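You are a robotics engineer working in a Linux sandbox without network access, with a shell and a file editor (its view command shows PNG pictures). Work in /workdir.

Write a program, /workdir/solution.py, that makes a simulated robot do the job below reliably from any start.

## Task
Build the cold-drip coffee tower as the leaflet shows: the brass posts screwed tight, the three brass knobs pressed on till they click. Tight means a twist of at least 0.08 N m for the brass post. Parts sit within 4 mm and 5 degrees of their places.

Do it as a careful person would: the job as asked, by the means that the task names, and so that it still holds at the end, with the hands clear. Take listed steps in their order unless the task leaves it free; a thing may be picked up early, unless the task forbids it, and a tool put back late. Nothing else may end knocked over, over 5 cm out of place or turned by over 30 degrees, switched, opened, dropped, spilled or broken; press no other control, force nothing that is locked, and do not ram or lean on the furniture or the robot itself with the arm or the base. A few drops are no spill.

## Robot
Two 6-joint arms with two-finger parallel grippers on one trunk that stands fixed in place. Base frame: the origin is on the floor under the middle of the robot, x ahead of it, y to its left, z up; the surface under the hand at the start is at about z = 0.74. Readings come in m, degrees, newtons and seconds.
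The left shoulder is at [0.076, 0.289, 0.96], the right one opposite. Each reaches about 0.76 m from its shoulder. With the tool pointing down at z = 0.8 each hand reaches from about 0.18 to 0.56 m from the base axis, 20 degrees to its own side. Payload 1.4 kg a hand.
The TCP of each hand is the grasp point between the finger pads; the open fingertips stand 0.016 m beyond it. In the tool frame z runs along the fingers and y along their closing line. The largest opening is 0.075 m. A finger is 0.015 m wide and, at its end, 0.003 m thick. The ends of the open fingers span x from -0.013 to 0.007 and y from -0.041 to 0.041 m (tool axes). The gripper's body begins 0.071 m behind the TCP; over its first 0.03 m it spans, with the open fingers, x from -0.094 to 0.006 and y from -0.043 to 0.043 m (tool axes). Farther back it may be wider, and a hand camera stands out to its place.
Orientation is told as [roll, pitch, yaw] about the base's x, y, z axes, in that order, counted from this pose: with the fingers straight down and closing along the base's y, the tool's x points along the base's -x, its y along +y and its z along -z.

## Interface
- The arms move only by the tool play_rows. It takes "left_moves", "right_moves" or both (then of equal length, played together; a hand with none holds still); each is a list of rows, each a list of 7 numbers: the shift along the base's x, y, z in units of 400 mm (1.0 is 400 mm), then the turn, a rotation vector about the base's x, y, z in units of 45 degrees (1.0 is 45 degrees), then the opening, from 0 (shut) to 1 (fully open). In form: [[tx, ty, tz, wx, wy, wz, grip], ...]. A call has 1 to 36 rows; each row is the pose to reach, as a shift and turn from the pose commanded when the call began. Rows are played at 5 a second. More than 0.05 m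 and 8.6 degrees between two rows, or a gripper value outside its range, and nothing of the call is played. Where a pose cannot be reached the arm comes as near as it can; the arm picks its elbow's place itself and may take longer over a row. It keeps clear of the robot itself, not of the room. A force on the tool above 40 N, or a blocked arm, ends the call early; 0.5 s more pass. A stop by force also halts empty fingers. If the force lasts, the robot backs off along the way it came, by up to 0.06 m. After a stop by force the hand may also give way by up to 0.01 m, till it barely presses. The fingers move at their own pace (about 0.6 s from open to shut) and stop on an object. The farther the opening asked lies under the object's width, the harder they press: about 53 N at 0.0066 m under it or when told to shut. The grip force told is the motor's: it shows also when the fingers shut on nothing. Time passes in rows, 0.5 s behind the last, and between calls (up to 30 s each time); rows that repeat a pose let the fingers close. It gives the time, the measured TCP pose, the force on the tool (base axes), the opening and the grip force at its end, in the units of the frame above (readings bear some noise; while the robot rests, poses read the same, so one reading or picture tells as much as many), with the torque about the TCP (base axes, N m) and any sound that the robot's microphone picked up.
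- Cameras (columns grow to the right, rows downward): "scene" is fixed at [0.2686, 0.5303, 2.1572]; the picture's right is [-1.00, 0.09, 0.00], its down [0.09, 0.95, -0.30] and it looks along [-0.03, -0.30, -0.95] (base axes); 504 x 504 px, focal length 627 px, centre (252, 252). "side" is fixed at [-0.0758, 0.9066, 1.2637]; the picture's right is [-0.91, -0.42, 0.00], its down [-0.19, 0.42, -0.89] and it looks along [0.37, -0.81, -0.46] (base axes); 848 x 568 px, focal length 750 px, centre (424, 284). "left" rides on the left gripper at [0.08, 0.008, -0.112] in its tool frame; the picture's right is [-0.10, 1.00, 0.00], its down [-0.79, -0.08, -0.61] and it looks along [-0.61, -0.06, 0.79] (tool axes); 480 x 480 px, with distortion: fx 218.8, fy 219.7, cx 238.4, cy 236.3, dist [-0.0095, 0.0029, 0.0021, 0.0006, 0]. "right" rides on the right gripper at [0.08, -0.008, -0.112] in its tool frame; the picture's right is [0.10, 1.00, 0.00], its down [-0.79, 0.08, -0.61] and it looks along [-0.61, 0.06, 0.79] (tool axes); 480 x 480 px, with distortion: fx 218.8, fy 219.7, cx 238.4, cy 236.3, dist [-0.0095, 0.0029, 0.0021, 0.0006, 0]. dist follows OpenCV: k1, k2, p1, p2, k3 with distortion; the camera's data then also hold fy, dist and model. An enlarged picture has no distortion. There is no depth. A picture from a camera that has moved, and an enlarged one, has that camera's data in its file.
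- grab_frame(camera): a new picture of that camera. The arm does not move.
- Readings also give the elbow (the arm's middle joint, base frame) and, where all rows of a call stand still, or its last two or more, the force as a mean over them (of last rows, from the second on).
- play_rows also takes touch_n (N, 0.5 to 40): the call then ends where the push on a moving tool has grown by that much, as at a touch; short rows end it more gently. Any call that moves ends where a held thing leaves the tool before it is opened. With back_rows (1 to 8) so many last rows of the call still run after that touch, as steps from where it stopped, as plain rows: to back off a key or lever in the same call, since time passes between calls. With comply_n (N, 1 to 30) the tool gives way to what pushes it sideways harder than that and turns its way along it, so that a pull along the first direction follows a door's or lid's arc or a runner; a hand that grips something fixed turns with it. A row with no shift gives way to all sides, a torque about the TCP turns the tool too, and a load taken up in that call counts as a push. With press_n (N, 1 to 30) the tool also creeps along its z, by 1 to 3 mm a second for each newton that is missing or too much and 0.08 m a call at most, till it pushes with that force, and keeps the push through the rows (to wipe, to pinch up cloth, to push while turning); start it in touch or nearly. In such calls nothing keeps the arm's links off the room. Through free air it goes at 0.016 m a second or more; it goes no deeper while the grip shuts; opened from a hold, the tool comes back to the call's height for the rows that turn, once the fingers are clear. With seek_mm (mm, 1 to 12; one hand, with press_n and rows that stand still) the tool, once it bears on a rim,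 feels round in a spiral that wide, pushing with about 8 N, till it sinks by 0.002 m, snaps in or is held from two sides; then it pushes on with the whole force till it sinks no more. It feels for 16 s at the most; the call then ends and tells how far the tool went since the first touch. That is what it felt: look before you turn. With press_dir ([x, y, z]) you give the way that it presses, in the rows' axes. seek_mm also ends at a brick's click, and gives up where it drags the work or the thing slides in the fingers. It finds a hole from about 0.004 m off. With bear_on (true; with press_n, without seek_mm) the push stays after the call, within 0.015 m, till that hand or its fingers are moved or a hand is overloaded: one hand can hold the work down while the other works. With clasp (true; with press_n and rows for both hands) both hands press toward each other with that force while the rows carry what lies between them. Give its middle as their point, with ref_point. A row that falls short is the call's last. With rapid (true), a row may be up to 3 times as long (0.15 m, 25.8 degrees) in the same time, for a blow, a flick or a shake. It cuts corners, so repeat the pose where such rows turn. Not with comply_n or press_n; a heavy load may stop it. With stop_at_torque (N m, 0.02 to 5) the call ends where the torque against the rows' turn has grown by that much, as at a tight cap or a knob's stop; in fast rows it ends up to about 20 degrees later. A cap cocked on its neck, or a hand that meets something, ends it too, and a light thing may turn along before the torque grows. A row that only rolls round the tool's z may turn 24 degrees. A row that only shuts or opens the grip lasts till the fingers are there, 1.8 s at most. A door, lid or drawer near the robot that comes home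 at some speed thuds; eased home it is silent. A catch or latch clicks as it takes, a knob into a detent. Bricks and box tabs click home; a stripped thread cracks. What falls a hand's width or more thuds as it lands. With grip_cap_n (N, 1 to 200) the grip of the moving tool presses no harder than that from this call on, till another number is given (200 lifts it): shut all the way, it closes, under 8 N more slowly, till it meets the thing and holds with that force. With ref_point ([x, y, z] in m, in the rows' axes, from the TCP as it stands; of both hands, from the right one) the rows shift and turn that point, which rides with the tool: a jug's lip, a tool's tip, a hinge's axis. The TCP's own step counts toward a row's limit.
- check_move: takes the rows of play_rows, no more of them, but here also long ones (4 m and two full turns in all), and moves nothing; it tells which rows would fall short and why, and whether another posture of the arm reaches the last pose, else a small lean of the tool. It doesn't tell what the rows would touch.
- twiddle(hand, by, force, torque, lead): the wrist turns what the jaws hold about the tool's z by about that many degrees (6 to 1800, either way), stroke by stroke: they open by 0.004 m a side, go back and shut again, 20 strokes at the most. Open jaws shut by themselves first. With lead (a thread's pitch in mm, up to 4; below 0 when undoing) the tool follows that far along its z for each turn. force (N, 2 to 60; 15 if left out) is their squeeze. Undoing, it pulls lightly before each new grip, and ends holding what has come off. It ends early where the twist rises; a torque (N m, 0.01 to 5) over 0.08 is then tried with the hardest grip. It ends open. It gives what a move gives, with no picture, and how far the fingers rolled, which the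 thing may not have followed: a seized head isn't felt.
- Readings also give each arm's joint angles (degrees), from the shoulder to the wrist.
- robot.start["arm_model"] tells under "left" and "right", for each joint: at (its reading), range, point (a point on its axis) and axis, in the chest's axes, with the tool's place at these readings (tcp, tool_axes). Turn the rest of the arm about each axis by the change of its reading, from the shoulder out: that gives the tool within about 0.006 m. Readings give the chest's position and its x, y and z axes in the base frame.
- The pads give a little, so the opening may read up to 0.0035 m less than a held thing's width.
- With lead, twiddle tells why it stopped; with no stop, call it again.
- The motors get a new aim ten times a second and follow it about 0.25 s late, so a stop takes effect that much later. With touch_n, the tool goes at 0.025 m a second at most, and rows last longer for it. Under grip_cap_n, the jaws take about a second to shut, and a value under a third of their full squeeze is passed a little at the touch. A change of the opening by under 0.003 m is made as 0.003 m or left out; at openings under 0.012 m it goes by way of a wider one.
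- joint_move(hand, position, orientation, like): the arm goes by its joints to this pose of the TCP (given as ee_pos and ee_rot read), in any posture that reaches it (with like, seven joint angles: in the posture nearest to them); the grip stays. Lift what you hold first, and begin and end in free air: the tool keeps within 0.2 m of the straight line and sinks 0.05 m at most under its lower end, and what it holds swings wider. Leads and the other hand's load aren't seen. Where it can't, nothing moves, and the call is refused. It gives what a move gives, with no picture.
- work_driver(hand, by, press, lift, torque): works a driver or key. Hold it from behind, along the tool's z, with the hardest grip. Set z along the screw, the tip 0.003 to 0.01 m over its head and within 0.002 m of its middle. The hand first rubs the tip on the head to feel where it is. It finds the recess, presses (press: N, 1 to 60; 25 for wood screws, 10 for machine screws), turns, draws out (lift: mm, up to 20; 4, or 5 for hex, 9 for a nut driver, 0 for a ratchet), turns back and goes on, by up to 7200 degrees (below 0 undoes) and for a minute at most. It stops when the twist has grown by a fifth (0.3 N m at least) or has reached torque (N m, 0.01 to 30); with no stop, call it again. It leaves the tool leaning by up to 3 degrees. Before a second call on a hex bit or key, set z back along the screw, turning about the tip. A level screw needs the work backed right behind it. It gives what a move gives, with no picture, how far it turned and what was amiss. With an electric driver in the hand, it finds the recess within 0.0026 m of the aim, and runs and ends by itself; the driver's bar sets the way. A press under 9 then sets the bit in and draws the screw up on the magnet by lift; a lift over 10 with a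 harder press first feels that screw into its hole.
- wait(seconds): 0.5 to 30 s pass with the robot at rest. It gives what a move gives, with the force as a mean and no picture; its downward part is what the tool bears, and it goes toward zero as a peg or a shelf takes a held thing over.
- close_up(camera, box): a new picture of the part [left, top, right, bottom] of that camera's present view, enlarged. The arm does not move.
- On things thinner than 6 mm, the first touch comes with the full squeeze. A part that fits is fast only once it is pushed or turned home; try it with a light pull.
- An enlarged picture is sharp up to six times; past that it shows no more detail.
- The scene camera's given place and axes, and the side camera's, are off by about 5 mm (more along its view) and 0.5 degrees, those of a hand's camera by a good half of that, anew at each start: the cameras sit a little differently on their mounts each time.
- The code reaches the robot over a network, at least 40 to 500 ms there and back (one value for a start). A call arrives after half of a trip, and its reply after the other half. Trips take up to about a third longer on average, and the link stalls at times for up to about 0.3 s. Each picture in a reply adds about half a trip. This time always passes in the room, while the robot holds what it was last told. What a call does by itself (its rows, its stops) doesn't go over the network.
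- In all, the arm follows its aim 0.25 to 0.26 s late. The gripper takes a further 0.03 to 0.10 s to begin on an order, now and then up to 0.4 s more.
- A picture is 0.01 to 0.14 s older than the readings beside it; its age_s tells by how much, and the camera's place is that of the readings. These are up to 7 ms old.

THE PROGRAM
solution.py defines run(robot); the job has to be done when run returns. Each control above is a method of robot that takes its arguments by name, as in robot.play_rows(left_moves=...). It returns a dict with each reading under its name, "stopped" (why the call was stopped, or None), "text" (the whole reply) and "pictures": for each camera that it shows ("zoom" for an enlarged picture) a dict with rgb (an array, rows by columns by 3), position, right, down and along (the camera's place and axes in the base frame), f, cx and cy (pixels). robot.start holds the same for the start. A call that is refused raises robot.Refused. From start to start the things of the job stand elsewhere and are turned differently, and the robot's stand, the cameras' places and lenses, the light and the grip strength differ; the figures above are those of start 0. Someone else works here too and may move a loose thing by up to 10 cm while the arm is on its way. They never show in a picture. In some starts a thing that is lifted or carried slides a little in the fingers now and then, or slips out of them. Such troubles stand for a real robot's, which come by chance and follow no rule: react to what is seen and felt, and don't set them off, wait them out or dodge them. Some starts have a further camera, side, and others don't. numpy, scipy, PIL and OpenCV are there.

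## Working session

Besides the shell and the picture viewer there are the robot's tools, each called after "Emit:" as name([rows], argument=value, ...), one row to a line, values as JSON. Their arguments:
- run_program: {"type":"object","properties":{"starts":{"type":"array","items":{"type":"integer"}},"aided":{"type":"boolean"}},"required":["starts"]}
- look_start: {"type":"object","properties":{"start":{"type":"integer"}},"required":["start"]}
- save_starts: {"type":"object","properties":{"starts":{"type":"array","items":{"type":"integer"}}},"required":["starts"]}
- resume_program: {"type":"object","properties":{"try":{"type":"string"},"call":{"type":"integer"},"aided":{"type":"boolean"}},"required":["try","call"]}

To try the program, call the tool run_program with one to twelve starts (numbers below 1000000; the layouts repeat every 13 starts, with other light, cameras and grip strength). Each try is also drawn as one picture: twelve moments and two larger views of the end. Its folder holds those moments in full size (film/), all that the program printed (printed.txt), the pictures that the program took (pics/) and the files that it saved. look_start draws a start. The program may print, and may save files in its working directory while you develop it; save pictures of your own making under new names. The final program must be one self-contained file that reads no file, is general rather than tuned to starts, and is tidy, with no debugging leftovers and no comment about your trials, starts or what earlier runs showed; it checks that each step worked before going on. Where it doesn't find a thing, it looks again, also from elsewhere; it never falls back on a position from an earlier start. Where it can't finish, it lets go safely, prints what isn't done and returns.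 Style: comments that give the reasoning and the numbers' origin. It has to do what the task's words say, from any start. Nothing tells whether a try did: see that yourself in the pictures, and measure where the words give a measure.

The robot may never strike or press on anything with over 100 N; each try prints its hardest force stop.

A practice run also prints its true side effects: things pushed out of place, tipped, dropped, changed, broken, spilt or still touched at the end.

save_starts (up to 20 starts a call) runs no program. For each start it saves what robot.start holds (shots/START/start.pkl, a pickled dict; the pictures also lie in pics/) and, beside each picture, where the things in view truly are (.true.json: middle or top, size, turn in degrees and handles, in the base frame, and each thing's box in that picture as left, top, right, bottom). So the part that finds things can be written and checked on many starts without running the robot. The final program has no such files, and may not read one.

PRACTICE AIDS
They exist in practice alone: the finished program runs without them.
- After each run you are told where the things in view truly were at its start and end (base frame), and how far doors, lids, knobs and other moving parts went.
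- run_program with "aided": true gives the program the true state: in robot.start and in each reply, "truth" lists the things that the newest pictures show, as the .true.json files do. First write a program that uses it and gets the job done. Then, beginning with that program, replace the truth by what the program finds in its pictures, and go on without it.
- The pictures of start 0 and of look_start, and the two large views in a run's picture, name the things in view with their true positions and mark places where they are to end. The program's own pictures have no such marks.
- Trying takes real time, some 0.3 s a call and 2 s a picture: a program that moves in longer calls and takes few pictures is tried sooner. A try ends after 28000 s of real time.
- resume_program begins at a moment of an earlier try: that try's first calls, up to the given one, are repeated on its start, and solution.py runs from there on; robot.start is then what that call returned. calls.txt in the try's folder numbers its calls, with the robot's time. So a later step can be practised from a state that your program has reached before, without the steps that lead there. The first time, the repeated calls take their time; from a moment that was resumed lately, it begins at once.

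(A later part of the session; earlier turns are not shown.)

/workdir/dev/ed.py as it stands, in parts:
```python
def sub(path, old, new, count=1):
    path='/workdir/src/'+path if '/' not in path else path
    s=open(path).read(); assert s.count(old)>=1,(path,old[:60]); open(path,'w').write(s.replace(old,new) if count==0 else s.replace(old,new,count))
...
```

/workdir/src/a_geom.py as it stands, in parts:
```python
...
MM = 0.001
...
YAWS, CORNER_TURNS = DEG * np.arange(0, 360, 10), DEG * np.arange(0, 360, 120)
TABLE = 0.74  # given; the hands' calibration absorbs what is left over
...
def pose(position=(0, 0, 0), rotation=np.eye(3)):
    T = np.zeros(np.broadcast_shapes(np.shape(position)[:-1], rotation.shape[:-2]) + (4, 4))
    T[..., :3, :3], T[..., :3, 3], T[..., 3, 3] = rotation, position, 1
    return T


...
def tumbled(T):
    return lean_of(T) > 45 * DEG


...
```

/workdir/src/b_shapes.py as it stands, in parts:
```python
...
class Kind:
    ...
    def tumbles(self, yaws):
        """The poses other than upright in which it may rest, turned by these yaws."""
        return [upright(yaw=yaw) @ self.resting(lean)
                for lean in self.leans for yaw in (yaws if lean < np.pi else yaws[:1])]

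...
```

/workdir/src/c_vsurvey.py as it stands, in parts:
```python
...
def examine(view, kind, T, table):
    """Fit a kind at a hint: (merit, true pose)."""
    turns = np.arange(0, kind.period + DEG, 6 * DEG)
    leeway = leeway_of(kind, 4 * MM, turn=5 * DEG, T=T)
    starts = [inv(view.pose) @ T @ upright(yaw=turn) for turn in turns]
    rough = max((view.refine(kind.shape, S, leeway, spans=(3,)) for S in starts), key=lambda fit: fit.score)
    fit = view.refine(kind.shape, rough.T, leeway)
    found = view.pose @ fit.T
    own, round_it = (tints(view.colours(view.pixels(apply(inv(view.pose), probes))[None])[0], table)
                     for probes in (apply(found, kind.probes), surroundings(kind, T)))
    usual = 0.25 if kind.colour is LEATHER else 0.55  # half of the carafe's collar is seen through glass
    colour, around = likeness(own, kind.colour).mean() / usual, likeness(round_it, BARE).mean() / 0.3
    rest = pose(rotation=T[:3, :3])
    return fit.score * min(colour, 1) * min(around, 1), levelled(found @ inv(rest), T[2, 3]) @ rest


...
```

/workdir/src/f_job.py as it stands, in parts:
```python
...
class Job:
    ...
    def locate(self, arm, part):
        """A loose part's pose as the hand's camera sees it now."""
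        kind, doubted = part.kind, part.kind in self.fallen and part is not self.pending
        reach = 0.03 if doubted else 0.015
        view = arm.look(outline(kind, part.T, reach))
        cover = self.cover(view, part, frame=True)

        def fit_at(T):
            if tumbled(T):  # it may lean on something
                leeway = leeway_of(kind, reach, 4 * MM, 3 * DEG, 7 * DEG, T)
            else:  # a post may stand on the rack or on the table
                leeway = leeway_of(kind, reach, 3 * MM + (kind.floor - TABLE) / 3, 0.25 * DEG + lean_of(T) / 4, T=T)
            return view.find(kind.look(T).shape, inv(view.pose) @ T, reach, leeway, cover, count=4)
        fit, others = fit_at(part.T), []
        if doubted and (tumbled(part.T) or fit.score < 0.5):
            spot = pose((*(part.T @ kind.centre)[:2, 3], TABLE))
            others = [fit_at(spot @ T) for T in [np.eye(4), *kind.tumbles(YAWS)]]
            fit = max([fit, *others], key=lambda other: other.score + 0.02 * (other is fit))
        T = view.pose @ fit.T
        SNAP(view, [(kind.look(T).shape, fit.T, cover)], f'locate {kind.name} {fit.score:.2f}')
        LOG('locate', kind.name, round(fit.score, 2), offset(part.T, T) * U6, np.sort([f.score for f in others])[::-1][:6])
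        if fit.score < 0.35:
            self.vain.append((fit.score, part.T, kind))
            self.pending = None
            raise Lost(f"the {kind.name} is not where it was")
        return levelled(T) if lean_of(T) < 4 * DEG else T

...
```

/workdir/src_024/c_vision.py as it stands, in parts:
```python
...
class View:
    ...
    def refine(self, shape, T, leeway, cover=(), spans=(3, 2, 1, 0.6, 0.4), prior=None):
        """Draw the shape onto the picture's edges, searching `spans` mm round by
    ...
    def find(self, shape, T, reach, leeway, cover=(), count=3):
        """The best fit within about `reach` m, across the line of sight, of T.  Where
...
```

```bash
cd /workdir; sed -n 451,904p src/f_job.py
```

```text
                cost += (family[:, 2, 1] / 0.2) ** 2  # for a skew
                found.append((cost.min() + (tilt / (45 * DEG) - 0.3) ** 2, arm, family, family[cost.argmin()]))
        return found

    def plan(self, part, later=None):
        """The easiest way to bring a part toward its place: (cost, arm, grasp in the part's axes, poses
        on the table to put it down and take it anew, or None).  With `later`, the job as it
        will stand then, the part is only to be put where it will be handy."""
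        if tumbled(part.T):
            return self.plan_righting(part)
        kind, handling, options, then = part.kind, HANDLING[part.kind], self.options(part), later or self
        seat = self.base @ pose(then.places(kind)[0])
        support = seat[2, 3] + handling.entry * (not kind.plate)
        rooms = {(job, arm): job.room(arm, part) for job in {self, then} for arm in self.arms}
        puts = [rooms[then, arm].ease(arm, seat @ family, self.approach(kind, grasp), handling.release, support).min()
                for _, arm, family, grasp in options]
        plans = [(np.inf if later else take + put, arm, grasp, None) for (take, arm, _, grasp), put in zip(options, puts)]
        if min(plan[0] for plan in plans) > 2 and len(spots := self.free_spots(part)):
            takes = [option[0] for option in options]
            there = {job: [rooms[job, arm].ease(arm, spots[:, None] @ family, rise_of(kind, grasp),
                                                opening_for(handling.width), TABLE).min(1)
                           if take < min(takes) + 3 or put < min(puts) + 3 else np.full(len(spots), np.inf)
                           for (take, arm, family, grasp), put in zip(options, puts)] for job in {self, then}}
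            onward = np.min([cost + put for cost, put in zip(there[then], puts)], axis=0) + 1.5  # for the extra handling
            plans += [(take + min(cost + onward), arm, grasp, rests(kind, spots[np.argmin(cost + onward)]))
                      for (take, arm, _, grasp), cost in zip(options, there[self])]
        return min(plans, key=lambda plan: plan[0])

    def plan_righting(self, part):
        """The same for a part that has tumbled.  The hand pitches it by a right angle or so and
        puts it down; failing that it only lays it where, and the way round, that will be easy."""
        kind, lean, spots = part.kind, lean_of(part.T), self.free_spots(part)
        goals = [(90 * DEG, 0)] if lean > 160 * DEG else [(0.0, 0), (RIGHTING[kind][2], 0.5)]
        rooms, plans, lays = {arm: self.room(arm, part) for arm in self.arms}, [(np.inf, None, None, None)], []

        def put(arm, H, lean):
            """The cost of each pose at the spots; they serve as well to take it from."""
            rest, poses = kind.resting(lean), rests(kind, spots, lean)
            if apply(rest @ inv(H), finger_points(0))[:, 2].min() < MM:
                return np.full(poses.shape[:2], np.inf)
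            return rooms[arm].ease(arm, poses @ inv(H), rise_of(kind, inv(H), rest), opening_for(part.width()), TABLE)
        if not len(spots):
            return plans[0]
        onward = np.inf
        for take, arm, family, grasp in self.options(part):
            H = squared(grasp if take < np.inf else family[len(family) // 2], part.T)
            cost, goal = min(((put(arm, H, goal) + extra, goal) for goal, extra in goals), key=lambda way: way[0].min())
            plans.append((take + cost.min(), arm, grasp, rests(kind, spots[cost.min(1).argmin()], goal)))
            lays.append((take + 3, arm, grasp, put(arm, H, lean)))
            onward = np.minimum(onward, lays[-1][3] + cost.min())
        poses = rests(kind, spots, lean).reshape(-1, 1, 4, 4)
        plans += [(take + np.min(cost + onward), arm, grasp, poses[np.argmin(cost + onward)])
                  for take, arm, grasp, cost in lays]
        return min(plans, key=lambda plan: plan[0])

    def free_spots(self, part, shun=0.0):
        """Poses on bare table, well apart, amid the places where the parts stood; `shun` m more from the tower."""
        grid, extent = cell_points(5).reshape(-1, 3), part.kind.extent(part.T)
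        grid = grid[(grid[:, :2] @ self.area[:, :2].T + self.area[:, 2]).max(1) < -extent / 2]
        bare = np.uint8(self.room(self.arms[0], part).heights < TABLE + MM)
        free = np.minimum(CELL * cv2.distanceTransform(bare, cv2.DIST_L2, 3)[cell(grid)],
                          norm(grid - self.base[:3, 3], axis=1) - BASE.radius - shun) - extent
        spots = []
        while len(spots) < 14 and free.max() > 0.015:
            spots.append(grid[free.argmax()])
            free[norm(grid - spots[-1], axis=1) < 0.06] = 0
        return upright(np.reshape(spots, (-1, 3)), yaw_of(part.T) * part.kind.plate)

    # Handling

    def descend(self, arm, goal, rise):
        """Take the open hand straight down to `goal` from `rise` above it."""
        arm.vet(goal)
        arm.settle(raised(goal, rise), PAD, 1.5 * MM, tries=3)
        arm.move(goal, 0.06)

    def grip(self, arm, goal, part, force):
        """Settle the open hand at `goal` and close it on a part."""
        error = arm.settle(goal, PAD, 1.0 * MM, height=0.7, tries=6)
        error > 1.5 * MM and LOG('  settle', error * 1e3)
        if error > 5 * MM:
            raise Trouble(f"the fingers do not get round the {part.kind.name}")
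        arm.grip(0, grip_cap_n=force)
        STATUS(arm, '  gripped')
        if abs(arm.width - part.width()) > 5 * MM:
            raise Trouble(f"the fingers did not get the {part.kind.name}")

    def pick(self, part, later=None):
        """Take a part up.  Gives the poses to put it down at, if it cannot go straight to its place."""
        kind, handling = part.kind, HANDLING[part.kind]
        for _ in range(4):
            cost, arm, grasp, poses = self.plan(part, later)
            if cost == np.inf:
                raise Trouble(f"no grasp of the {kind.name} suits both its places")
            LOG('PICK', kind.name, arm.side, 'cost %.2f tilt %.0f' % (cost, np.arcsin(-(part.T @ grasp)[2, 0]) / DEG), part.T[:3, 3] * 1e3, 'lean %.0f' % (lean_of(part.T) / DEG), '' if poses is None else 'to lean %.0f' % (lean_of(poses[0]) / DEG))
            rise = rise_of(kind, grasp, part.T)
            self.travel(arm, raised(part.T @ grasp, rise), opening_for(part.width()))
            before, part.T = part.T, self.locate(arm, part)
            if apart(before, part.T) < 8 * MM and norm(offset(before, part.T)[3:]) < 8 * DEG:
                break
        else:
            raise Trouble(f"the {kind.name} is seen differently each time")
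        self.descend(arm, part.T @ grasp, rise)
        self.grip(arm, part.T @ grasp, part, handling.grip)
        H = inv(arm.tool()) @ part.T
        if kind.plate:
            H[1, 3] = inv(grasp)[1, 3]  # the closing pads bring it to their middle
        else:
            H = squared(inv(H), part.T)
        self.held, self.pending, arm.load = Hold(arm, part, H), None, handling.weight
        arm.move(raised(arm.tool(), rise), 0.05)
        STATUS(arm, '  lifted')
        return poses

    def set_down(self, poses):
        """Put the held part on the table, at the easiest of these poses."""
        hold = self.held
        arm, part, kind = hold.arm, hold.part, hold.part.kind
        self.sight_held()
        rise = max(map(hold.rise, poses[::max(len(poses) - 1, 1)]), default=0)
        cost = self.room(arm, part).ease(arm, poses @ inv(hold.H), rise, opening_for(hold.width), TABLE)
        if cost.min(initial=np.inf) == np.inf:
            raise Trouble(f"there is no room to put the {kind.name} down")
        spot = poses[cost.argmin()]
        LOG('SET DOWN', kind.name, spot[:3, 3] * 1e3, cost.min(), 'tilt %.0f' % (np.arcsin(-(spot @ inv(hold.H))[2, 0]) / DEG))
        self.travel(arm, raised(spot @ inv(hold.H), rise))
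        self.sight_held()
        goal, foot = spot @ inv(hold.H), hold.H[:3, 3]
        arm.vet(goal)
        arm.move(raised(goal, 8 * MM), 0.06)
        arm.settle(raised(goal, 6 * MM), foot, 1.5 * MM, tries=4)
        arm.move(raised(goal, -6 * MM), 0.015)  # heights are known to about 4 mm
        T = arm.tool() @ hold.H
        STATUS(arm, f'  set {offset(spot, T) * U6}')
        if not hold.lean or lean_of(T) < RIGHTING[kind][2] + 12 * DEG:  # it falls upright about its lowest point
            low = kind.hull[apply(T, kind.hull)[:, 2].argmin()]
            T = levelled(upright(apply(T, low), yaw_of(T)) @ pose(-low), TABLE)
        self.let_go(T, opening_for(hold.width))

    def aim(self, seat):
        """The tool pose that puts the held part on `seat` (tower axes)."""
        hold, at = self.held, seat[:3, 3]
        kind = hold.part.kind
        view = self.sight_held(apply(self.base @ seat, circle(kind.radius + 8 * MM, 0, 12)[0]))
        goal = self.sight_tower(hold.arm, at, view) @ seat
        below, its_place = self.built[-1]
        if kind.name in ("screen", "lid"):  # they go into a part that has play itself
            cover = [(kind.bulk, inv(view.pose) @ hold.part.T), (self.tower_shape(), inv(view.pose) @ goal @ inv(seat))]
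            fit = self.sight_seated(view, below, goal @ pose(its_place - at), cover)
            LOG('  into', below.name, round(fit.score, 2), offset(goal @ pose(its_place - at), view.pose @ fit.T) * U6)
            goal[:2, 3] += 0.7 * (apply(view.pose @ fit.T, at - its_place) - goal[:3, 3])[:2]
        return goal @ inv(hold.H)

    def insert(self, at):
        """Bring the held part to its place `at` in the tower."""
        hold = self.held
        arm, kind = hold.arm, hold.part.kind
        handling, approach = HANDLING[kind], self.approach(kind, inv(hold.H))
        self.sight_held()
        seats = rests(kind, pose(at))
        cost = self.room(arm, hold.part).ease(arm, self.base @ seats @ inv(hold.H), approach, handling.release,
                                              TABLE + at[2] + handling.entry * (not kind.plate))
        if cost.min() == np.inf:
            raise Trouble(f"the {kind.name} cannot be set in as it is held")
        seat = seats[cost.argmin()]
        self.travel(arm, raised(self.base @ seat @ inv(hold.H), approach))
        self.sight_held()
        self.sight_tower(arm, at + 0.1 * UP * (kind.name == "carafe"))
        arm.vet(self.base @ seat @ inv(hold.H))
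        arm.move(raised(self.base @ seat @ inv(hold.H), handling.entry + 7 * MM), 0.06)
        for out, side in SEARCH:
            goal = self.aim(seat)
            ahead = arm.bearing(goal[:3, 3])
            if self.lower(goal, out * heading(ahead) + side * heading(ahead + 90 * DEG)):
                return
            arm.move(raised(goal, handling.entry + 5 * MM), 0.04)
        raise Trouble(f"the {kind.name} does not go in")

    def lower(self, goal, aside):
        """One go at bringing the held part down to its seat.  The push stays at a few
        newtons: more would bend the wrist aside, drag the tower or turn the part in the pads."""
        arm, kind, foot = self.held.arm, self.held.part.kind, self.held.H[:3, 3]
        handling = HANDLING[kind]

        def over():
            return apply(arm.tool(), foot) - apply(goal, foot)
        # It starts from where the shoulder's arc meets the entry 3 mm farther down.
        arc = arm.jacobian(arm.q, foot)[:3, 1]
        arm.settle(pose(aside + 3 * MM * arc / arc[2]) @ raised(goal, handling.entry), foot,
                   lever=0.06 if kind.plate else 0.005, tries=8)
        LOG('  land', (over() - arc / arc[2] * (over()[2] - handling.entry)) @ upright(yaw=arm.bearing(goal[:3, 3]))[:3, :3] * 1e3)
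        for depth in (8 * MM, 13 * MM):
            arm.nod(foot, handling.entry - depth - over()[2])
            LOG('   dip', over() @ upright(yaw=arm.bearing(goal[:3, 3]))[:3, :3] * 1e3)
            if over()[2] < handling.entry - 3 * MM:
                break
        else:
            return False
        push = 0.0
        while (here := over())[2] > handling.rest + 1.5 * MM and push < 4:
            # A pin leads a slim part; the others have play and are steered to the middle.
            stay = pose(here * (1, 1, 0) * (kind.count > 1))
            arm.move(raised(stay @ goal, max(here[2] - 8 * MM, handling.rest - 2 * MM)), 0.015, push=push)
            STATUS(arm, f'   down {push} {over() @ upright(yaw=arm.bearing(goal[:3, 3]))[:3, :3] * 1e3}')
            if over()[2] > here[2] - 1.2 * MM:
                push += 2.5 if over()[2] > handling.rest + 3 * MM else np.inf
        return over()[2] < min(handling.rest + 3 * MM, handling.entry - 2.5 * MM)

    def press(self, arm, heard):
        """Push the gripped knob straight down, harder step by step, till more snaps than `heard` are heard."""
        q, start = arm.q, arm.tool()
        # The pads hold about 28 N, which takes a command of 35.  The robot takes
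        # a joint for blocked that trails its command by 12 degrees.
        most = min(35, 12 * DEG / abs(arm.jacobian(q)[2] / STIFFNESS).max())
        for push in [*np.linspace(8, most, 1 + int(most / 4)), most - 5, most]:
            if arm.snaps > heard or not arm.trace([q] * 2, push=push):
                break
            STATUS(arm, f'  push {push:.0f} {(arm.tool() - start)[:3, 3] * 1e3}')
        arm.move(raised(start, -MM))
        return arm.snaps > heard

    def press_home(self, part, at):
        """Take a knob that stands on its pin anew and press it.  At a tilt of
        10 degrees the push runs through the wrist and does not bend it."""
        opening, options = opening_for(part.width()), []
        for arm in self.arms:
            room = self.room(arm, part)
            for tilt in DEG * np.arange(0, 36, 5):
                tools = pose(at) @ grasps(KNOB, tilt, 6 * MM)[0]
                cost = room.ease(arm, self.base @ tools, 0.03, opening, TABLE + at[2]) + (tilt / (12 * DEG) - 0.8) ** 2
                options.append((cost.min(), arm, tools[cost.argmin()]))
        cost, arm, tool = min(options, key=lambda option: option[0])
        if cost == np.inf:
            raise Trouble("neither hand can press the knob")
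        LOG('PRESS HOME', arm.side, cost, np.arcsin(-tool[2, 0]) / DEG)
        self.travel(arm, raised(self.base @ tool, 0.03), opening)
        goal = self.sight_tower(arm, at) @ tool
        self.descend(arm, goal, 0.03)
        self.grip(arm, goal, part, HANDLING[KNOB].grip)
        snapped = self.press(arm, arm.snaps)
        arm.grip(opening)
        arm.move(raised(goal, 0.03), 0.05)
        return snapped, arm

    def let_go(self, T, opening):
        """Open the hand over a part that rests at T, and rise clear of it."""
        hold, self.held = self.held, None
        rise = hold.rise(hold.arm.tool() @ hold.H)
        hold.arm.load, hold.part.T = 0.0, T
        hold.arm.grip(opening)
        hold.arm.move(raised(hold.arm.tool(), rise), 0.06)

    def sits(self, arm, at):
        """Whether the pending part sits at its place; till it is fast it may stand 5 mm proud."""
        part, kind = self.pending, self.pending.kind
        view = arm.look(outline(kind, self.base @ pose(at), 0.012))
        tower = self.sight_tower(arm, at + kind.height / 2 * UP, view)
        cover = [(self.tower_shape(), inv(view.pose) @ tower)]
        fit = self.sight_seated(view, kind, tower @ pose(at), cover)
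        if fit.score < 0.35:  # it may lie askew
            fit = view.find(kind.shape, inv(view.pose) @ tower @ pose(at), 0.02,
                            leeway_of(kind, 6 * MM, 8 * MM, 8 * DEG), cover, count=6)
        off = offset(tower @ pose(at), view.pose @ fit.T)
        SNAP(view, [(kind.shape, fit.T, cover)], f'inspect {fit.score:.2f}')
        LOG('INSPECT', kind.name, round(fit.score, 2), off * U6)
        if fit.score < 0.35:
            self.pending = None
            raise Lost(f"the {kind.name} is not seen in the tower")
        part.T = self.base @ pose(at) @ nudge(off)
        return norm(off[:2]) < 3.5 * MM and abs(off[2]) < (3 if part.fast else 8) * MM and norm(off[3:]) < 4 * DEG

    def tighten(self, part, at):
        """Screw a standing brass post down, clockwise, stroke by stroke."""
        opening, options = opening_for(part.width()), []
        for arm in self.arms:
            room, post = self.room(arm, part), levelled(self.base @ pose(at))
            post = upright(post[:3, 3], arm.bearing(post[:3, 3]) + np.pi)
            for tilt in TILTS:
                family = grasps(BRASS_POST, tilt, 0.062)[0]
                easy = room.ease(arm, post @ family, 0.065, opening, TABLE) < 2
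                runs = np.flatnonzero(np.diff(np.r_[0, easy, 0])).reshape(-1, 2)
                options += [(min(b - a, 19) - 8 * abs(tilt - 10 * DEG) + (arm is self.last), arm, tilt, yaw_of(post) + YAWS[[b - 1, a]])
                            for a, b in runs if b - a > 3]
        if not options:
            raise Trouble("neither hand can turn the brass post")
        _, arm, tilt, (first, last) = max(options, key=lambda option: option[0])
        LOG('TIGHTEN', arm.side, tilt / DEG, (first - last) / DEG)
        grasp, total = grasps(BRASS_POST, tilt, 0.062)[0][0], 0.0

        def at_post(tower, yaw):
            return upright(apply(tower, at + 2 * MM * UP), yaw) @ grasp
        self.travel(arm, raised(at_post(self.base, first), 0.065), opening)
        tower = self.sight_tower(arm, at + 0.03 * UP)
        self.descend(arm, at_post(tower, first), 0.065)
        steps = np.linspace(0, last - first, 2 + int((first - last) / (7.5 * DEG)))[1:]
        tight = False
        while total < 2400 * DEG:
            tower = self.sight_tower(arm, at + 0.03 * UP)
            self.grip(arm, at_post(tower, first), part, 30)
            start, centre = arm.tool(), apply(arm.tool(), PAD)
            path = arm.solve(raised(turned(start, centre, steps), steps / (2 * np.pi) * MM))[0]
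            # The thread has about four turns.  Toward its end the twist is read every
            # 30 degrees, as going on with a tight post would turn the loose base.
            for piece in np.array_split(path, 1 + (total > 950 * DEG) * (len(path) // 4)):
                arm.trace(piece, push=1.0)
                total += abs(steps[0]) * len(piece)
                STATUS(arm, f'  stroke {total / DEG:.0f} lag {(arm.command - arm.q) / DEG}')
                if arm.moment[2] > 0.15:
                    break
            # Friction adds up to 0.08 N m to the reading, so 0.18 proves the 0.08 asked for.
            if arm.moment[2] > 0.13 or total > 1300 * DEG:
                arm.send([arm.command], grip_cap_n=45)
                arm.trace(arm.solve(turned(arm.tool(), centre, DEG * np.array([-2, -4])))[0], push=1.0)
                STATUS(arm, f'  proof lag {(arm.command - arm.q) / DEG}')
                tight = arm.moment[2] > 0.18
            arm.grip(opening)
            if tight:
                break
            back = np.linspace(first + steps[np.argmin(norm(path - arm.q, axis=1))], first, 2 + len(steps) // 2)[1:]
            arm.trace(arm.solve(at_post(tower, back))[0], rapid=True)
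        arm.move(raised(arm.tool(), 0.065), 0.06)
        return tight, arm

    # The steps

    def clear_ahead(self):
        """Move the parts that the grown tower would put out of reach, while it is still low."""
        for part in self.loose:
            later, earlier = copy(self), list(HANDLING)[:list(HANDLING).index(part.kind)]
            later.built = self.built + [(kind, at) for kind in earlier for at in self.places(kind)]
            later.loose = [other for other in self.loose if other.kind not in earlier]
            then, now = (min(option[0] for option in job.options(part)) for job in (later, self))
            then > 1.5 and LOG('ahead', part.kind.name, then, now)
            if then > now + 3 and self.plan(part, later)[0] < np.inf:
                self.set_down(self.pick(part, later))

    def make_room(self, part):
        """Move a neighbour away that keeps the fingers from a part."""
        for other in sorted(self.loose, key=lambda other: apart(other.T, part.T))[1:4]:
            without = copy(self)
            without.loose = [rest for rest in self.loose if rest is not other]
            if without.plan(part)[0] < np.inf and self.plan(other, self)[0] < np.inf:
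                return self.set_down(self.pick(other, self))

    def bring(self, kind, at):
        """Fetch a part of this kind and let go of it at its place.  Gives the arm."""
        parts = [self.pending] if self.pending else [part for part in self.loose if part.kind is kind]
        if not parts:
            raise Lost(f"no {kind.name} is to be seen")
        cost, part = min(((self.plan(part)[0], part) for part in parts), key=lambda choice: choice[0])
        if cost == np.inf and not self.pending:
            self.make_room(part)
        for _ in range(5):
            poses = self.pick(part)
            if poses is None:
                break
            self.set_down(poses)
        else:
            raise Trouble(f"the {kind.name} cannot be brought to the tower")
        arm = self.last = self.held.arm
        heard = arm.snaps
        self.insert(at)
        self.pending = part
        if kind is KNOB:
            part.fast = self.press(arm, heard)
        self.let_go(self.base @ pose(at), HANDLING[kind].release)
        return arm

    def return_to(self, at):
        """Bring a hand over the pending part, to look at it.  Gives the arm."""
        part = self.pending
        part.T = self.base @ pose(at)
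        cost, arm, _, grasp = min(self.options(part), key=lambda option: option[0])
        if cost == np.inf:
            raise Trouble(f"neither hand gets to the {part.kind.name}")
        self.travel(arm, raised(part.T @ grasp, rise_of(part.kind, grasp)), opening_for(part.width()))
        return arm

    def fit_part(self, kind, at):
        """One step of the leaflet, or what a setback has left of it."""
        if not (self.pending and self.sits(self.return_to(at), at)):
            if not self.sits(self.bring(kind, at), at):
                raise Trouble(f"the {kind.name} does not sit right")
        part = self.pending
        if not part.fast:
            part.fast, arm = (self.tighten if kind is BRASS_POST else self.press_home)(part, at)
            if not (self.sits(arm, at) and part.fast):
                part.fast = False
                raise Trouble(f"the {kind.name} does not get fast")
        self.loose.remove(part)
        self.built.append((kind, at))
        self.pending = None

    def free_hands(self, trouble=None):
        """After a setback: draw the hand back, and put down what it still holds."""
        hold = self.held
        if hold and hold.empty():
            part, self.held, hold.arm.load = hold.part, None, 0.0
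            self.fallen.add(part.kind)
            # What falls from just over its place may well have landed on it.
            seat = self.base @ pose(self.places(part.kind)[0])
            if part.kind is self.due() and apart(hold.arm.tool() @ hold.H, seat) < 0.015:
                self.pending = part
            else:
                self.loose.remove(part)
        for arm in self.arms:
            if not self.parked(arm):
                if arm.opening == 0 and not self.held:
                    arm.grip(min(arm.width + 9 * MM, FULL))
                if self.room(arm).clearance(arm, arm.q, arm.width) < 0.02:
                    arm.move(raised(arm.tool(), 0.065), 0.05)
        if self.held:
            self.pending, spots = None, self.free_spots(hold.part, 0.1 * isinstance(trouble, TowerLost))
            poses = np.stack([rests(hold.part.kind, spots, lean) for lean in {0.0, hold.lean}])
            self.set_down(poses.reshape(-1, 4, 4))

    def persist(self, step):
        """Do a step; after a setback put things in order and try again, seven times at most."""
        trouble, doubt = None, None
        for _ in range(8):
            try:
                if trouble:
                    self.free_hands(trouble)
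                if doubt and self.area is not None:
                    self.fallen.add(self.due())
                    self.survey(tower=isinstance(doubt, TowerLost))
                doubt = None
                return step()
            except Trouble as error:
                LOG('!! SETBACK', repr(error))
                trouble = error
                if isinstance(error, Lost) and not isinstance(doubt, TowerLost):
                    doubt = error
        raise trouble

    def work(self):
        for arm in self.arms:
            arm.jump(arm.solve(self.parking(arm))[0])
        self.persist(self.get_ready)
        self.persist(self.clear_ahead)
        self.build()

    def build(self):
        while kind := self.due():
            CHECKPOINT(self, f'{len(self.built):02d}')
            at = self.places(kind)[0]
            self.persist(lambda: self.fit_part(kind, at))

    def leave(self):
        """End with empty hands, clear of the tower."""
        try:
            self.persist(lambda: (self.free_hands(), *map(self.park, self.arms)))
        except Trouble as trouble:
            print(f"The hands could not be cleared: {trouble}.")
```

```bash
cd /workdir; cat dev/an51.py; echo ------; cat dev/an52.py; echo ------; cat dev/an53.py; echo -----; cat dev/drops.py; echo ----; cat dev/main.py; echo ----; cat dev/hook.py; cat mk.sh; cat dev/m_drop.py
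```

```text
exec(open('/workdir/dev/drops.py').read().split("if __name__=='__main__':\n  for d,kind")[0])
cnt={}; k=0
for d,kind,ck,s,t in drops(sorted(_g.glob('runs/025_*'))):
    if t['tilt']<5 and not (d[-2:],s) in (('54',3),('59',2)): continue
    cnt[d,kind]=cnt.get((d,kind),0)+1
    if cnt[d,kind]>1: continue
    k+=1
    if k%2!=int(sys.argv[1]) or (len(sys.argv)>2 and kind.name not in sys.argv[2].split(',')): continue
    job,C=load(d,ck,s); P=np.array(t['centre'])+job.shift; t0=time.time()
    wanted=job.lacking(); taken=job.tower(); trials=weigh(C,wanted,taken,job.stands,{kind},[]); got=choose(trials,wanted,taken,.22)
    mine=[x for x in trials if x[2] is kind]; off=lambda T:norm((T@kind.centre)[:2,3]-P[:2])*1e3
    g=min([T for kk,T in got if kk is kind],key=off,default=None)
    rest=[x for x in mine if off(x[1])>40 and not any(x[1] is T or near(kind,x[1],T) for kk,T in got if off(T)>40 and kind.count>1 and not tumbled(T))]
    print(d[-2:],s,kind.name,'tilt',t['tilt'],'yaw',wrap((t['yaw']-90)*DEG)/DEG//1,'| got',None if g is None else 'off %.0f lean %.0f yaw %.0f'%(off(g),lean_of(g)/DEG,np.arctan2(g[1,2],g[0,2])/DEG),'| near',[('%.2f'%x[0],int(off(x[1])),int(lean_of(x[1])/DEG+.5),int(np.arctan2(x[1][1,2],x[1][0,2])/DEG)) for x in sorted(mine,key=lambda x:-x[0]) if off(x[1])<40][:4],'false %.2f'%max([x[0] for x in rest],default=0),'%.0fs'%(time.time()-t0),flush=True)
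------
exec(open('/workdir/dev/drops.py').read().split("if __name__=='__main__':\n  for d,kind")[0])
# replay locate pictures of fallen kinds
ims=[]; k=0
for d in sorted(_g.glob('runs/025_*')):
    pics=callpics(d[5:]); L=open(d+'/log.txt').read().split('\n')
    for i,l in enumerate(L):
        if ' locate ' in l and 'PICK' in L[i-2]+L[i-1] and (re.search(r'\] lean (9|1|5|6)',L[i-2]+L[i-1]) or float(re.search(r' (0\.\d+) ',l).group(1))<.35):
            n=int(l[1:].split()[0]); P,Ts,name=pickle.load(open(f'{d}/dbg/{n:04d}.pkl','rb')); kind=KIT[' '.join(name.split()[1:-1])]
            k+=1
            if k%2!=int(sys.argv[1]): continue
            ck=max((f for f in _g.glob(d+'/ckd*') if int(f.split('_')[-1][:-4])<n),key=lambda f:int(f.split('_')[-1][:-4])); job=RESTORE(None,ck)
            pk=[x for x in L[i-3:i] if 'PICK' in x][-1]; arm=job.arms['right' in pk]; v=pics(n); v.pose=P; v.cover=[(finger_shape(opening_for(RIGHTING[kind][0])),inv(arm.mount))]
            pos=np.array(pk[pk.rindex('[')+1:pk.rindex(']')].split(),float)/1e3; part=min([p for p in job.loose if p.kind is kind],key=lambda p:norm(p.T[:3,3]-pos))
            if norm(part.T[:3,3]-pos)>.002: part.T=P@Ts[0][0]
            arm.look=lambda pts:v; job.fallen={kind}; got=[]; SNAP=lambda view,items,name:got.append((items,name)); t0=time.time()
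            try: T=job.locate(arm,part)
            except Lost: T=np.eye(4)
            im=cv2.resize(overlay(v,got[0][0]),(260,260)); cv2.putText(im,f'{d[-2:]} {n} {name[-4:]}>{got[0][1][-4:]} l{lean_of(T)/DEG:.0f} {time.time()-t0:.0f}s',(3,14),0,.45,(0,0,255),1); ims.append(im)
ims+=[ims[0]*0]*(-len(ims)%6)
cv2.imwrite(f'/tmp/l{sys.argv[1]}.png',np.vstack([np.hstack(ims[i:i+6]) for i in range(0,len(ims),6)]))
------
exec(open('/workdir/dev/drops.py').read().split("if __name__=='__main__':\n  for d,kind")[0])
cnt={}; ims=[]
for d,kind,ck,s,t in drops(sorted(_g.glob('runs/025_*'))):
    if t['tilt']<5 or 'post' not in kind.name or d[-2:]=='52': continue
    cnt[d,kind]=cnt.get((d,kind),0)+1
    if cnt[d,kind]>1: continue
    job,C=load(d,ck,s); P=np.array(t['centre'])+job.shift
    for c,S in enumerate(C):
        S2=[(v,p[(abs(p[:,:2]-P[:2]).max(1)<.1)]) for v,p in S]
        tr=detect(S2,{kind:1},job.tower(),job.stands,{kind}) if any(len(p) for v,p in S2) else []
        tr=sorted([x for x in tr if norm((x[1]@kind.centre)[:2,3]-P[:2])<.04 and tumbled(x[1])],key=lambda x:-x[0])
        if not tr: continue
        two=[tr[0]]+[x for x in tr if x[1][:3,2]@tr[0][1][:3,2]<0][:1]
        for m,T,k,v in two:
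            Tc=inv(v.pose)@T; im=overlay(v,[(kind.shape,Tc,())]); Q=apply(inv(v.pose),P); u=v.pixels(Q); h=int(.08*v.focal[0]/Q[2]); im=cv2.resize(cv2.getRectSubPix(im,(2*h,2*h),tuple(map(float,u))),(260,260))
            cv2.putText(im,f'{d[-2:]} c{c} m{m:.2f} f{v.refine(kind.shape,Tc,leeway_of(kind,.002,T=T)).score:.2f}',(3,14),0,.45,(0,0,255),1); ims.append(im)
        if len(two)==1: ims.append(im*0)
ims+=[ims[0]*0]*(-len(ims)%6)
cv2.imwrite('pics/a.png',np.vstack([np.hstack(ims[i:i+6]) for i in range(0,len(ims),6)]))
-----
exec(open('/workdir/dev/an38.py').read().split("if __name__")[0])
import re,ast
def drops(runs):
    """(run, kind, checkpoint, survey, truth of the dropped thing)"""
    out=[]
    for d in runs:
        L=open(f'{d}/log.txt').read().split('\n'); kind=None; tr=[]; seen=set()
        for l in L:
            if 'DROPPED' in l: kind=re.search(r'DROPPED ([a-z ]+) \[',l).group(1); at=np.array(l[l.rindex('[')+1:-1].split(),float)/1e3
            elif 'TRUTH' in l: tr.append(ast.literal_eval(l[l.index('{'):]))
            elif m:=re.search(r'checkpoint (d\ds(\d+))',l):
                s=int(m.group(2))
                if s not in seen and tr:
                    seen.add(s); t=min(tr,key=lambda t:norm(np.array(t['centre'][:2])-at[:2])-(t['tilt']>5))
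                    out.append((d,KIT[kind],sorted(_g.glob(f'{d}/ck{m.group(1)}_*'))[0],s,t))
                tr=[]
    return out
def load(d,ck,s):
    job=RESTORE(None,ck); C=loadcams(f'{d}/cams{s}.pkl')
    for S,arm in zip(C[1:],job.arms):
        for v,p in S: v.cover=[(finger_shape(FULL),inv(arm.mount))]
    return job,C
if __name__=='__main__':
  for d,kind,ck,s,t in drops(sorted(_g.glob('runs/025_*'))):
    job=RESTORE(None,ck); P=np.array(t['centre'])+job.shift; ps=[p for p in job.loose if p.kind is kind]
    e=min([(norm((p.T@kind.centre)[:2,3]-P[:2]),lean_of(p.T)) for p in ps],default=(9,0))
    if t['tilt']>5 or e[0]>.02: print(d[-2:],s,kind.name,t['centre'],t['tilt'],'found off %.0f lean %.0f'%(e[0]*1e3,e[1]/DEG),'dist base %.0f'%(norm(P[:2]-job.base[:2,3])*1e3))
----


def run(robot):
    ck=open('/workdir/dev/resume.txt').read().strip() if robot.start['time']>1 else None
    try:
        job=RESTORE(robot,ck) if ck else Job(Proxy(robot))
        try: (job.build if ck else job.work)()
        except Trouble as e: LOG(traceback.format_exc()); print('FAILED at',len(job.built),repr(e)[:200])
        else: print('DONE',job.robot.t,'setbacks',open('log.txt').read().count('SETBACK'))
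        job.leave()
    except Exception as e:
        LOG(traceback.format_exc()); print('CRASH',repr(e)[:200])
----


# ---- development hooks (not part of the final program)
import pickle, time, os, functools, traceback, sys
np.set_printoptions(precision=2,suppress=True,linewidth=220,legacy='1.25')
U6=np.array([1e3]*3+[1/DEG]*3)
SHAPES={k:v.shape for k,v in KIT.items()}
_N=[0]; _R=[None]
def LOG(*a):
    r=_R[0]
    if r is None: return
    with open('log.txt','a') as f: print(f'[{r.n} {r.t:.0f}]',*a,file=f)
def STATUS(arm,tag=''):
    r=arm.reply; LOG(tag,'F',np.array(r.get(arm.side+'_mean force',r[arm.side+'_wrist_force'])),'M',arm.moment,'w %.1f g %.0f'%(arm.width*1e3,r[arm.side+'_grip_force']))
def overlay(view,items,k=1):
    im=cv2.resize(view.rgb[:,:,::-1],None,fx=k,fy=k,interpolation=cv2.INTER_CUBIC) if k!=1 else view.rgb[:,:,::-1].copy()
    for (shape,T,cover),col in zip(items,[(0,255,0),(255,0,255),(255,255,0),(0,0,255)]*9):
        P,W,u,n=view.edges(shape,T,cover)
        for p in u: cv2.circle(im,tuple(np.rint(((p+.5)*k-.5)*4).astype(int).tolist()),2,col,-1,cv2.LINE_AA,2)
    return im
def SNAP(view,items,name):
    if _R[0] is None: return
    os.makedirs('dbg',exist_ok=True); n=_R[0].n
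    im=overlay(view,items); cv2.putText(im,f'{n} {name}',(3,14),0,.45,(0,0,255),1)
    f=f'dbg/{n:04d}'
    while os.path.exists(f+'.jpg'): f+='b'
    cv2.imwrite(f+'.jpg',im)
    pickle.dump((view.pose,[(T,) for _,T,_ in items],name),open(f+'.pkl','wb'))
def DUMP(job,name,x): pickle.dump(x,open(name+'.pkl','wb'))
class Proxy:
    def __init__(s,robot,n=0): s.r=robot; s.n=n; s.start=robot.start; s.Refused=robot.Refused; s.t=robot.start['time']; _R[0]=s
    def __getattr__(s,k):
        f=getattr(s.r,k)
        def g(**kw):
            s.n+=1; r=f(**kw); s.t=r.get('time',s.t)
            if r.get('stopped'): LOG('!! STOPPED',r['stopped'][:90])
            if r.get('heard'): LOG('!! HEARD',r['heard'])
            if 'out of reach' in r.get('text',''): LOG('!! SHORT',r['text'][r['text'].index('out of reach'):][44:150].split(chr(10))[0])
            if k in('play_rows','joint_move'):
                with open('rec.pkl','ab') as o: pickle.dump((s.n,k,kw,{a:b for a,b in r.items() if a not in('pictures','text')}),o)
            return r
        return g
_take=Arm.take
def _take2(self,reply):
    cmd=getattr(self,'_cmd',None); self._cmd=None; _take(self,reply)
    if _R[0] is not None and cmd is not None:
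        with open('joints.pkl','ab') as o: pickle.dump((_R[0].n,self.side,cmd,self.q.copy(),self.play.copy()),o)
Arm.take=_take2
_send=Arm.send
def _send2(self,commands,*a,**k):
    self._cmd=np.array(commands)[-1]; return _send(self,commands,*a,**k)
Arm.send=_send2
def _enc(x):
    if isinstance(x,Kind): return ('KIND',x.name)
    if isinstance(x,Part): return ('PART',x.kind.name,x.T,{k:v for k,v in x.__dict__.items() if k not in('kind','T')})
    if isinstance(x,(list,tuple)): return type(x)(map(_enc,x))
    return x
def _dec(x):
    if isinstance(x,tuple) and x and isinstance(x[0],str) and x[0]=='KIND': return KIT[x[1]]
    if isinstance(x,tuple) and x and isinstance(x[0],str) and x[0]=='PART':
        p=Part(KIT[x[1]],x[2]); p.__dict__.update(x[3]); return p
    if isinstance(x,(list,tuple)): return type(x)(map(_dec,x))
    return x
def CHECKPOINT(job,name):
    if _R[0] is None: return
    st={k:_enc(v) for k,v in job.__dict__.items() if k in('base','built','loose','rack','shift','area','surveys')}; st['fallen']=[k.name for k in job.fallen]; st['stands']=job.stands.astype(np.float16)
    arms=[{k:v for k,v in a.__dict__.items() if k not in('robot','reply','lens')} for a in job.arms]
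    if not os.path.exists('first.pkl'): pickle.dump(job.robot.start,open('first.pkl','wb'))
    pickle.dump((job.robot.n,st,arms),open(f'ck{name}_{job.robot.n}.pkl','wb')); LOG('==== checkpoint',name)
def RESTORE(robot,path):
    n,st,arms=pickle.load(open(path,'rb')); first=pickle.load(open(os.path.dirname(path)+'/first.pkl','rb'))
    if robot is None:
        class p: pass
    else: p=Proxy(robot,n)
    p.start=first; job=Job(p)
    job.__dict__.update({k:_dec(v) for k,v in st.items()}); job.stands=job.stands.astype(float).round(3); job.fallen={KIT[k] for k in job.fallen}
    for a,d in zip(job.arms,arms): a.__dict__.update(d)
    return job
#!/bin/bash
cd /workdir; cat src/[a-f]_*.py dev/hook.py ${1:-dev/main.py} > solution.py; python3 -c "import solution"
python3 dev/names.py


def truth_of(job,kind):
    r=job.robot.r.close_up(camera='scene',box=[0,0,504,504]); job.robot.n+=1
    names={'carafe':'glass carafe','cup':'grounds cup','screen':'drip screen','tank':'blue water tank','lid':'tank lid','knob':'brass knob'}
    for t in r.get('truth') or []:
        if t['name']==names.get(kind.name,kind.name): LOG('  TRUTH',{k:v for k,v in t.items() if k not in('box','handles','name')})
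def run(robot):
    n=int(os.getcwd().split('start')[1]); rng=np.random.default_rng(n)
    names=['carafe','brass post','knob','cup','black post','tank','screen','lid']; names=[names[(n*3+k)%8] for k in range(5)]
    try:
        job=Job(Proxy(robot))
        for arm in job.arms: arm.jump(arm.solve(job.parking(arm))[0])
        job.persist(job.get_ready); res=[]
        for i,name in enumerate(names):
            kind=KIT[name]; CHECKPOINT(job,f'd{i}')
            def drop():
                parts=[p for p in job.loose if p.kind is kind and not tumbled(p.T)]
                if not parts: raise Lost('none')
                part=min(parts,key=lambda p:job.plan(p)[0]); job.pick(part); arm=job.held.arm; job.sight_held()
                spots=job.free_spots(part); T=arm.tool(); d=norm(spots[:,:2,3]-(part.T[:2,3]+job.base[:2,3])/2,axis=1)
                for s in spots[np.argsort(d+rng.random(len(d))*.08)]:
                    G=turned(T,T[:3,3],arm.bearing(s[:3,3])-arm.bearing(T[:3,3])); G=pose(s[:3,3]+rng.uniform(.06,.16)*UP-(G@job.held.H)[:3,3])@G
                    if arm.solve(G)[1]>3*DEG: break
                job.travel(arm,G); way=heading(rng.random()*6.28)*.012
                Q=arm.solve(pose(np.outer(np.arange(1,6),way))@G)[0]; rows=arm.rows(Q); k=list(rows)[0]
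                for r in rows[k][1:]: r[6]=min((job.held.width+4*MM)/FULL,1)
                arm.take(job.robot.play_rows(**rows)); arm.jump(arm.q); arm.grip(0); LOG('DROPPED',name,(G@job.held.H)[:3,3]*1e3)
            try: job.persist(drop)
            except Trouble as e: res.append(name+':nodrop'); job.leave(); continue
            state=[0]
            def right():
                if not state[0]: state[0]=1; raise Lost('dropped')
                truth_of(job,kind); CHECKPOINT(job,f'd{i}s{job.surveys-1}')
                parts=[p for p in job.loose if p.kind is kind]
                if len(parts)<kind.count: raise Lost('not all seen')
                part=max(parts,key=lambda p:(tumbled(p.T),-p.T[2,3],-min(apart(p.T,q) for q in [pose((9,9,9))]+[o for o in others])*-1))
                state.append('%.0f'%(lean_of(part.T)/DEG))
                for _ in range(5):
                    poses=job.pick(part)
                    if poses is None:
                        job.sight_held(); job.set_down(rests(kind,job.free_spots(part)).reshape(-1,4,4)); return
                    job.set_down(poses); state.append('%.0f'%(lean_of(part.T)/DEG))
                raise Trouble('loop')
            others=[p.T for p in job.loose if p.kind is kind and p is not job.held.part]
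            trouble=doubt=None
            for k in range(5):
                try:
                    if trouble: job.free_hands(trouble)
                    if doubt: job.fallen={kind}; job.survey()
                    doubt=None; right(); res.append(f'{name}:ok{k-1}:'+'>'.join(state[1:])); break
                except Trouble as e:
                    LOG('!! SETBACK',repr(e)); trouble=e; doubt=isinstance(e,Lost)
            else: res.append(f'{name}:FAIL:'+'>'.join(state[1:])); job.leave()
            LOG('RESULT',res[-1]); job.vain=[]
        print(res); job.leave()
    except Exception as e:
        LOG(traceback.format_exc()); print('CRASH',repr(e)[:200])
```

```bash
cd /workdir; cat > /tmp/e1.py <<'EOF'
exec(open('dev/ed.py').read())
sub('c_vsurvey','''    fit = view.refine(kind.shape, rough.T, leeway)
    found''','''    # A lying part's highlights and shadow run along it and mislead a fit that starts from one place only.
    fit = view.find(kind.shape, rough.T, 12 * MM, leeway) if tumbled(T) else view.refine(kind.shape, rough.T, leeway)
    found''')
sub('f_job','''        if doubted and (tumbled(part.T) or fit.score < 0.5):
            spot = pose((*(part.T @ kind.centre)[:2, 3], TABLE))
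            others = [fit_at(spot @ T) for T in [np.eye(4), *kind.tumbles(YAWS)]]
''','''        if tumbled(part.T):  # from afar its ends are easily mixed up
            spot = pose((*(part.T @ kind.centre)[:2, 3], TABLE))
            yaws = np.arctan2(part.T[1, 2], part.T[0, 2]) + np.array([0, np.pi])
            others = [fit_at(spot @ T) for T in [np.eye(4), *kind.tumbles(yaws)]]
''')
EOF
cat dev/ed.py; python3 /tmp/e1.py; ./mk.sh; (python3 dev/an51.py 0 > /tmp/o0.txt 2>&1 &) ; timeout 570 python3 dev/an51.py 1 > /tmp/o1.txt 2>&1; cat /tmp/o0.txt /tmp/o1.txt
```

```text
def sub(path, old, new, count=1):
    path='/workdir/src/'+path if '/' not in path else path
    s=open(path).read(); assert s.count(old)>=1,(path,old[:60]); open(path,'w').write(s.replace(old,new) if count==0 else s.replace(old,new,count))
def between(path, a, b, new):
    path='/workdir/src/'+path if '/' not in path else path
    s=open(path).read(); i=s.index(a); j=s.index(b,i) if b else len(s); open(path,'w').write(s[:i]+new+s[j:])
attr? fit any 1082
52 3 tank tilt 90 yaw -110.0 | got off 5 lean 90 yaw -109 | near [('0.91', 5, 90, -108), ('0.84', 4, 90, -109), ('0.80', 3, 90, -109), ('0.79', 2, 90, -109)] false 0.06 42s
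53 2 carafe tilt 90 yaw 45.0 | got off 4 lean 90 yaw -134 | near [('0.62', 3, 90, -134), ('0.62', 1, 90, -134), ('0.62', 1, 90, -134), ('0.61', 2, 90, -134)] false 0.20 45s
53 10 knob tilt 88 yaw -129.0 | got off 117 lean 90 yaw -147 | near [('0.59', 5, 90, -136), ('0.58', 5, 90, -129), ('0.57', 5, 90, -120), ('0.54', 2, 90, 159)] false 0.71 45s
54 3 black post tilt 0 yaw 137.0 | got off 25 lean 0 yaw 0 | near [('0.71', 24, 0, 0), ('0.65', 33, 0, 0), ('0.63', 7, 0, 0), ('0.59', 12, 0, 0)] false 0.35 43s
55 4 carafe tilt 90 yaw 173.0 | got off 3 lean 90 yaw 172 | near [('0.52', 3, 90, 171), ('0.52', 2, 90, 171), ('0.38', 16, 90, 168), ('0.36', 25, 90, -27)] false 0.35 45s
56 2 brass post tilt 90 yaw -149.0 | got off 13 lean 90 yaw 31 | near [('0.88', 12, 90, 30), ('0.82', 6, 90, 30), ('0.72', 10, 90, -149), ('0.71', 14, 90, -149)] false 0.43 46s
59 1 brass post tilt 90 yaw 63.0 | got off 5 lean 90 yaw 63 | near [('1.08', 5, 90, 62), ('1.05', 2, 90, 62), ('0.93', 11, 90, 60), ('0.86', 4, 90, 59)] false 0.47 41s
59 6 tank tilt 52 yaw 121.0 | got off 2 lean 52 yaw -169 | near [('0.87', 2, 52, -168), ('0.84', 3, 52, -169), ('0.81', 2, 52, -168), ('0.72', 4, 52, -168)] false 0.06 54s
52 1 black post tilt 90 yaw -32.0 | got off 19 lean 90 yaw -30 | near [('0.37', 18, 90, -30), ('0.35', 8, 90, -29), ('0.35', 4, 90, 149), ('0.30', 7, 90, 147)] false 0.27 38s
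52 6 carafe tilt 90 yaw -136.0 | got off 6 lean 90 yaw -135 | near [('0.52', 5, 90, -135), ('0.52', 5, 90, -135), ('0.46', 4, 90, -135), ('0.46', 3, 90, -135)] false 0.28 43s
53 6 brass post tilt 78 yaw 90.0 | got off 7 lean 90 yaw -108 | near [('0.86', 6, 90, -108), ('0.80', 24, 90, 71), ('0.76', 11, 90, 71), ('0.73', 1, 90, -112)] false 0.31 47s
53 11 cup tilt 90 yaw -93.0 | got off 131 lean 90 yaw -137 | near [('0.52', 2, 90, -92), ('0.52', 0, 90, -92), ('0.37', 7, 68, 107), ('0.37', 12, 68, 116)] false 0.64 70s
54 4 tank tilt 90 yaw -124.0 | got off 16 lean 90 yaw -125 | near [('0.80', 15, 90, -124), ('0.78', 16, 90, -124), ('0.77', 15, 90, -124), ('0.76', 10, 90, -124)] false 0.26 52s
55 7 brass post tilt 90 yaw 173.0 | got off 23 lean 90 yaw -11 | near [('0.60', 22, 90, -11), ('0.57', 25, 90, -9), ('0.56', 25, 90, -11), ('0.55', 1, 90, 170)] false 0.28 43s
56 5 black post tilt 90 yaw 139.0 | got off 9 lean 90 yaw -41 | near [('0.48', 8, 90, -41), ('0.46', 10, 90, -41), ('0.43', 24, 90, 138), ('0.36', 19, 90, -42)] false 0.45 45s
59 2 knob tilt 0 yaw -3.0 | got off 4 lean 0 yaw 0 | near [('0.63', 3, 0, 0), ('0.52', 6, 0, 0), ('0.42', 8, 90, 128), ('0.40', 5, 90, -50)] false 0.50 44s
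64 1 carafe tilt 90 yaw 36.0 | got off 9 lean 90 yaw 37 | near [('0.80', 9, 90, 36), ('0.77', 10, 90, 36), ('0.76', 7, 90, 37), ('0.74', 7, 90, 37)] false 0.20 49sTraceback (most recent call last):
  File "/tmp/e1.py", line 2, in <module>
    sub('c_vsurvey','''    fit = view.refine(kind.shape, rough.T, leeway)
    ~~~^^^^^^^^^^^^^^^^^^^^^^^^^^^^^^^^^^^^^^^^^^^^^^^^^^^^^^^^^^^^^^^^^^
        found''','''    # A lying part's highlights and shadow run along it and mislead a fit that starts from one place only.
        ^^^^^^^^^^^^^^^^^^^^^^^^^^^^^^^^^^^^^^^^^^^^^^^^^^^^^^^^^^^^^^^^^^^^^^^^^^^^^^^^^^^^^^^^^^^^^^^^^^^^^^^^^^^^^^^^^^^^^^
        fit = view.find(kind.shape, rough.T, 12 * MM, leeway) if tumbled(T) else view.refine(kind.shape, rough.T, leeway)
        ^^^^^^^^^^^^^^^^^^^^^^^^^^^^^^^^^^^^^^^^^^^^^^^^^^^^^^^^^^^^^^^^^^^^^^^^^^^^^^^^^^^^^^^^^^^^^^^^^^^^^^^^^^^^^^^^^
        found''')
        ^^^^^^^^^
  File "<string>", line 3, in sub
FileNotFoundError: [Errno 2] No such file or directory: '/workdir/src/c_vsurvey'
```

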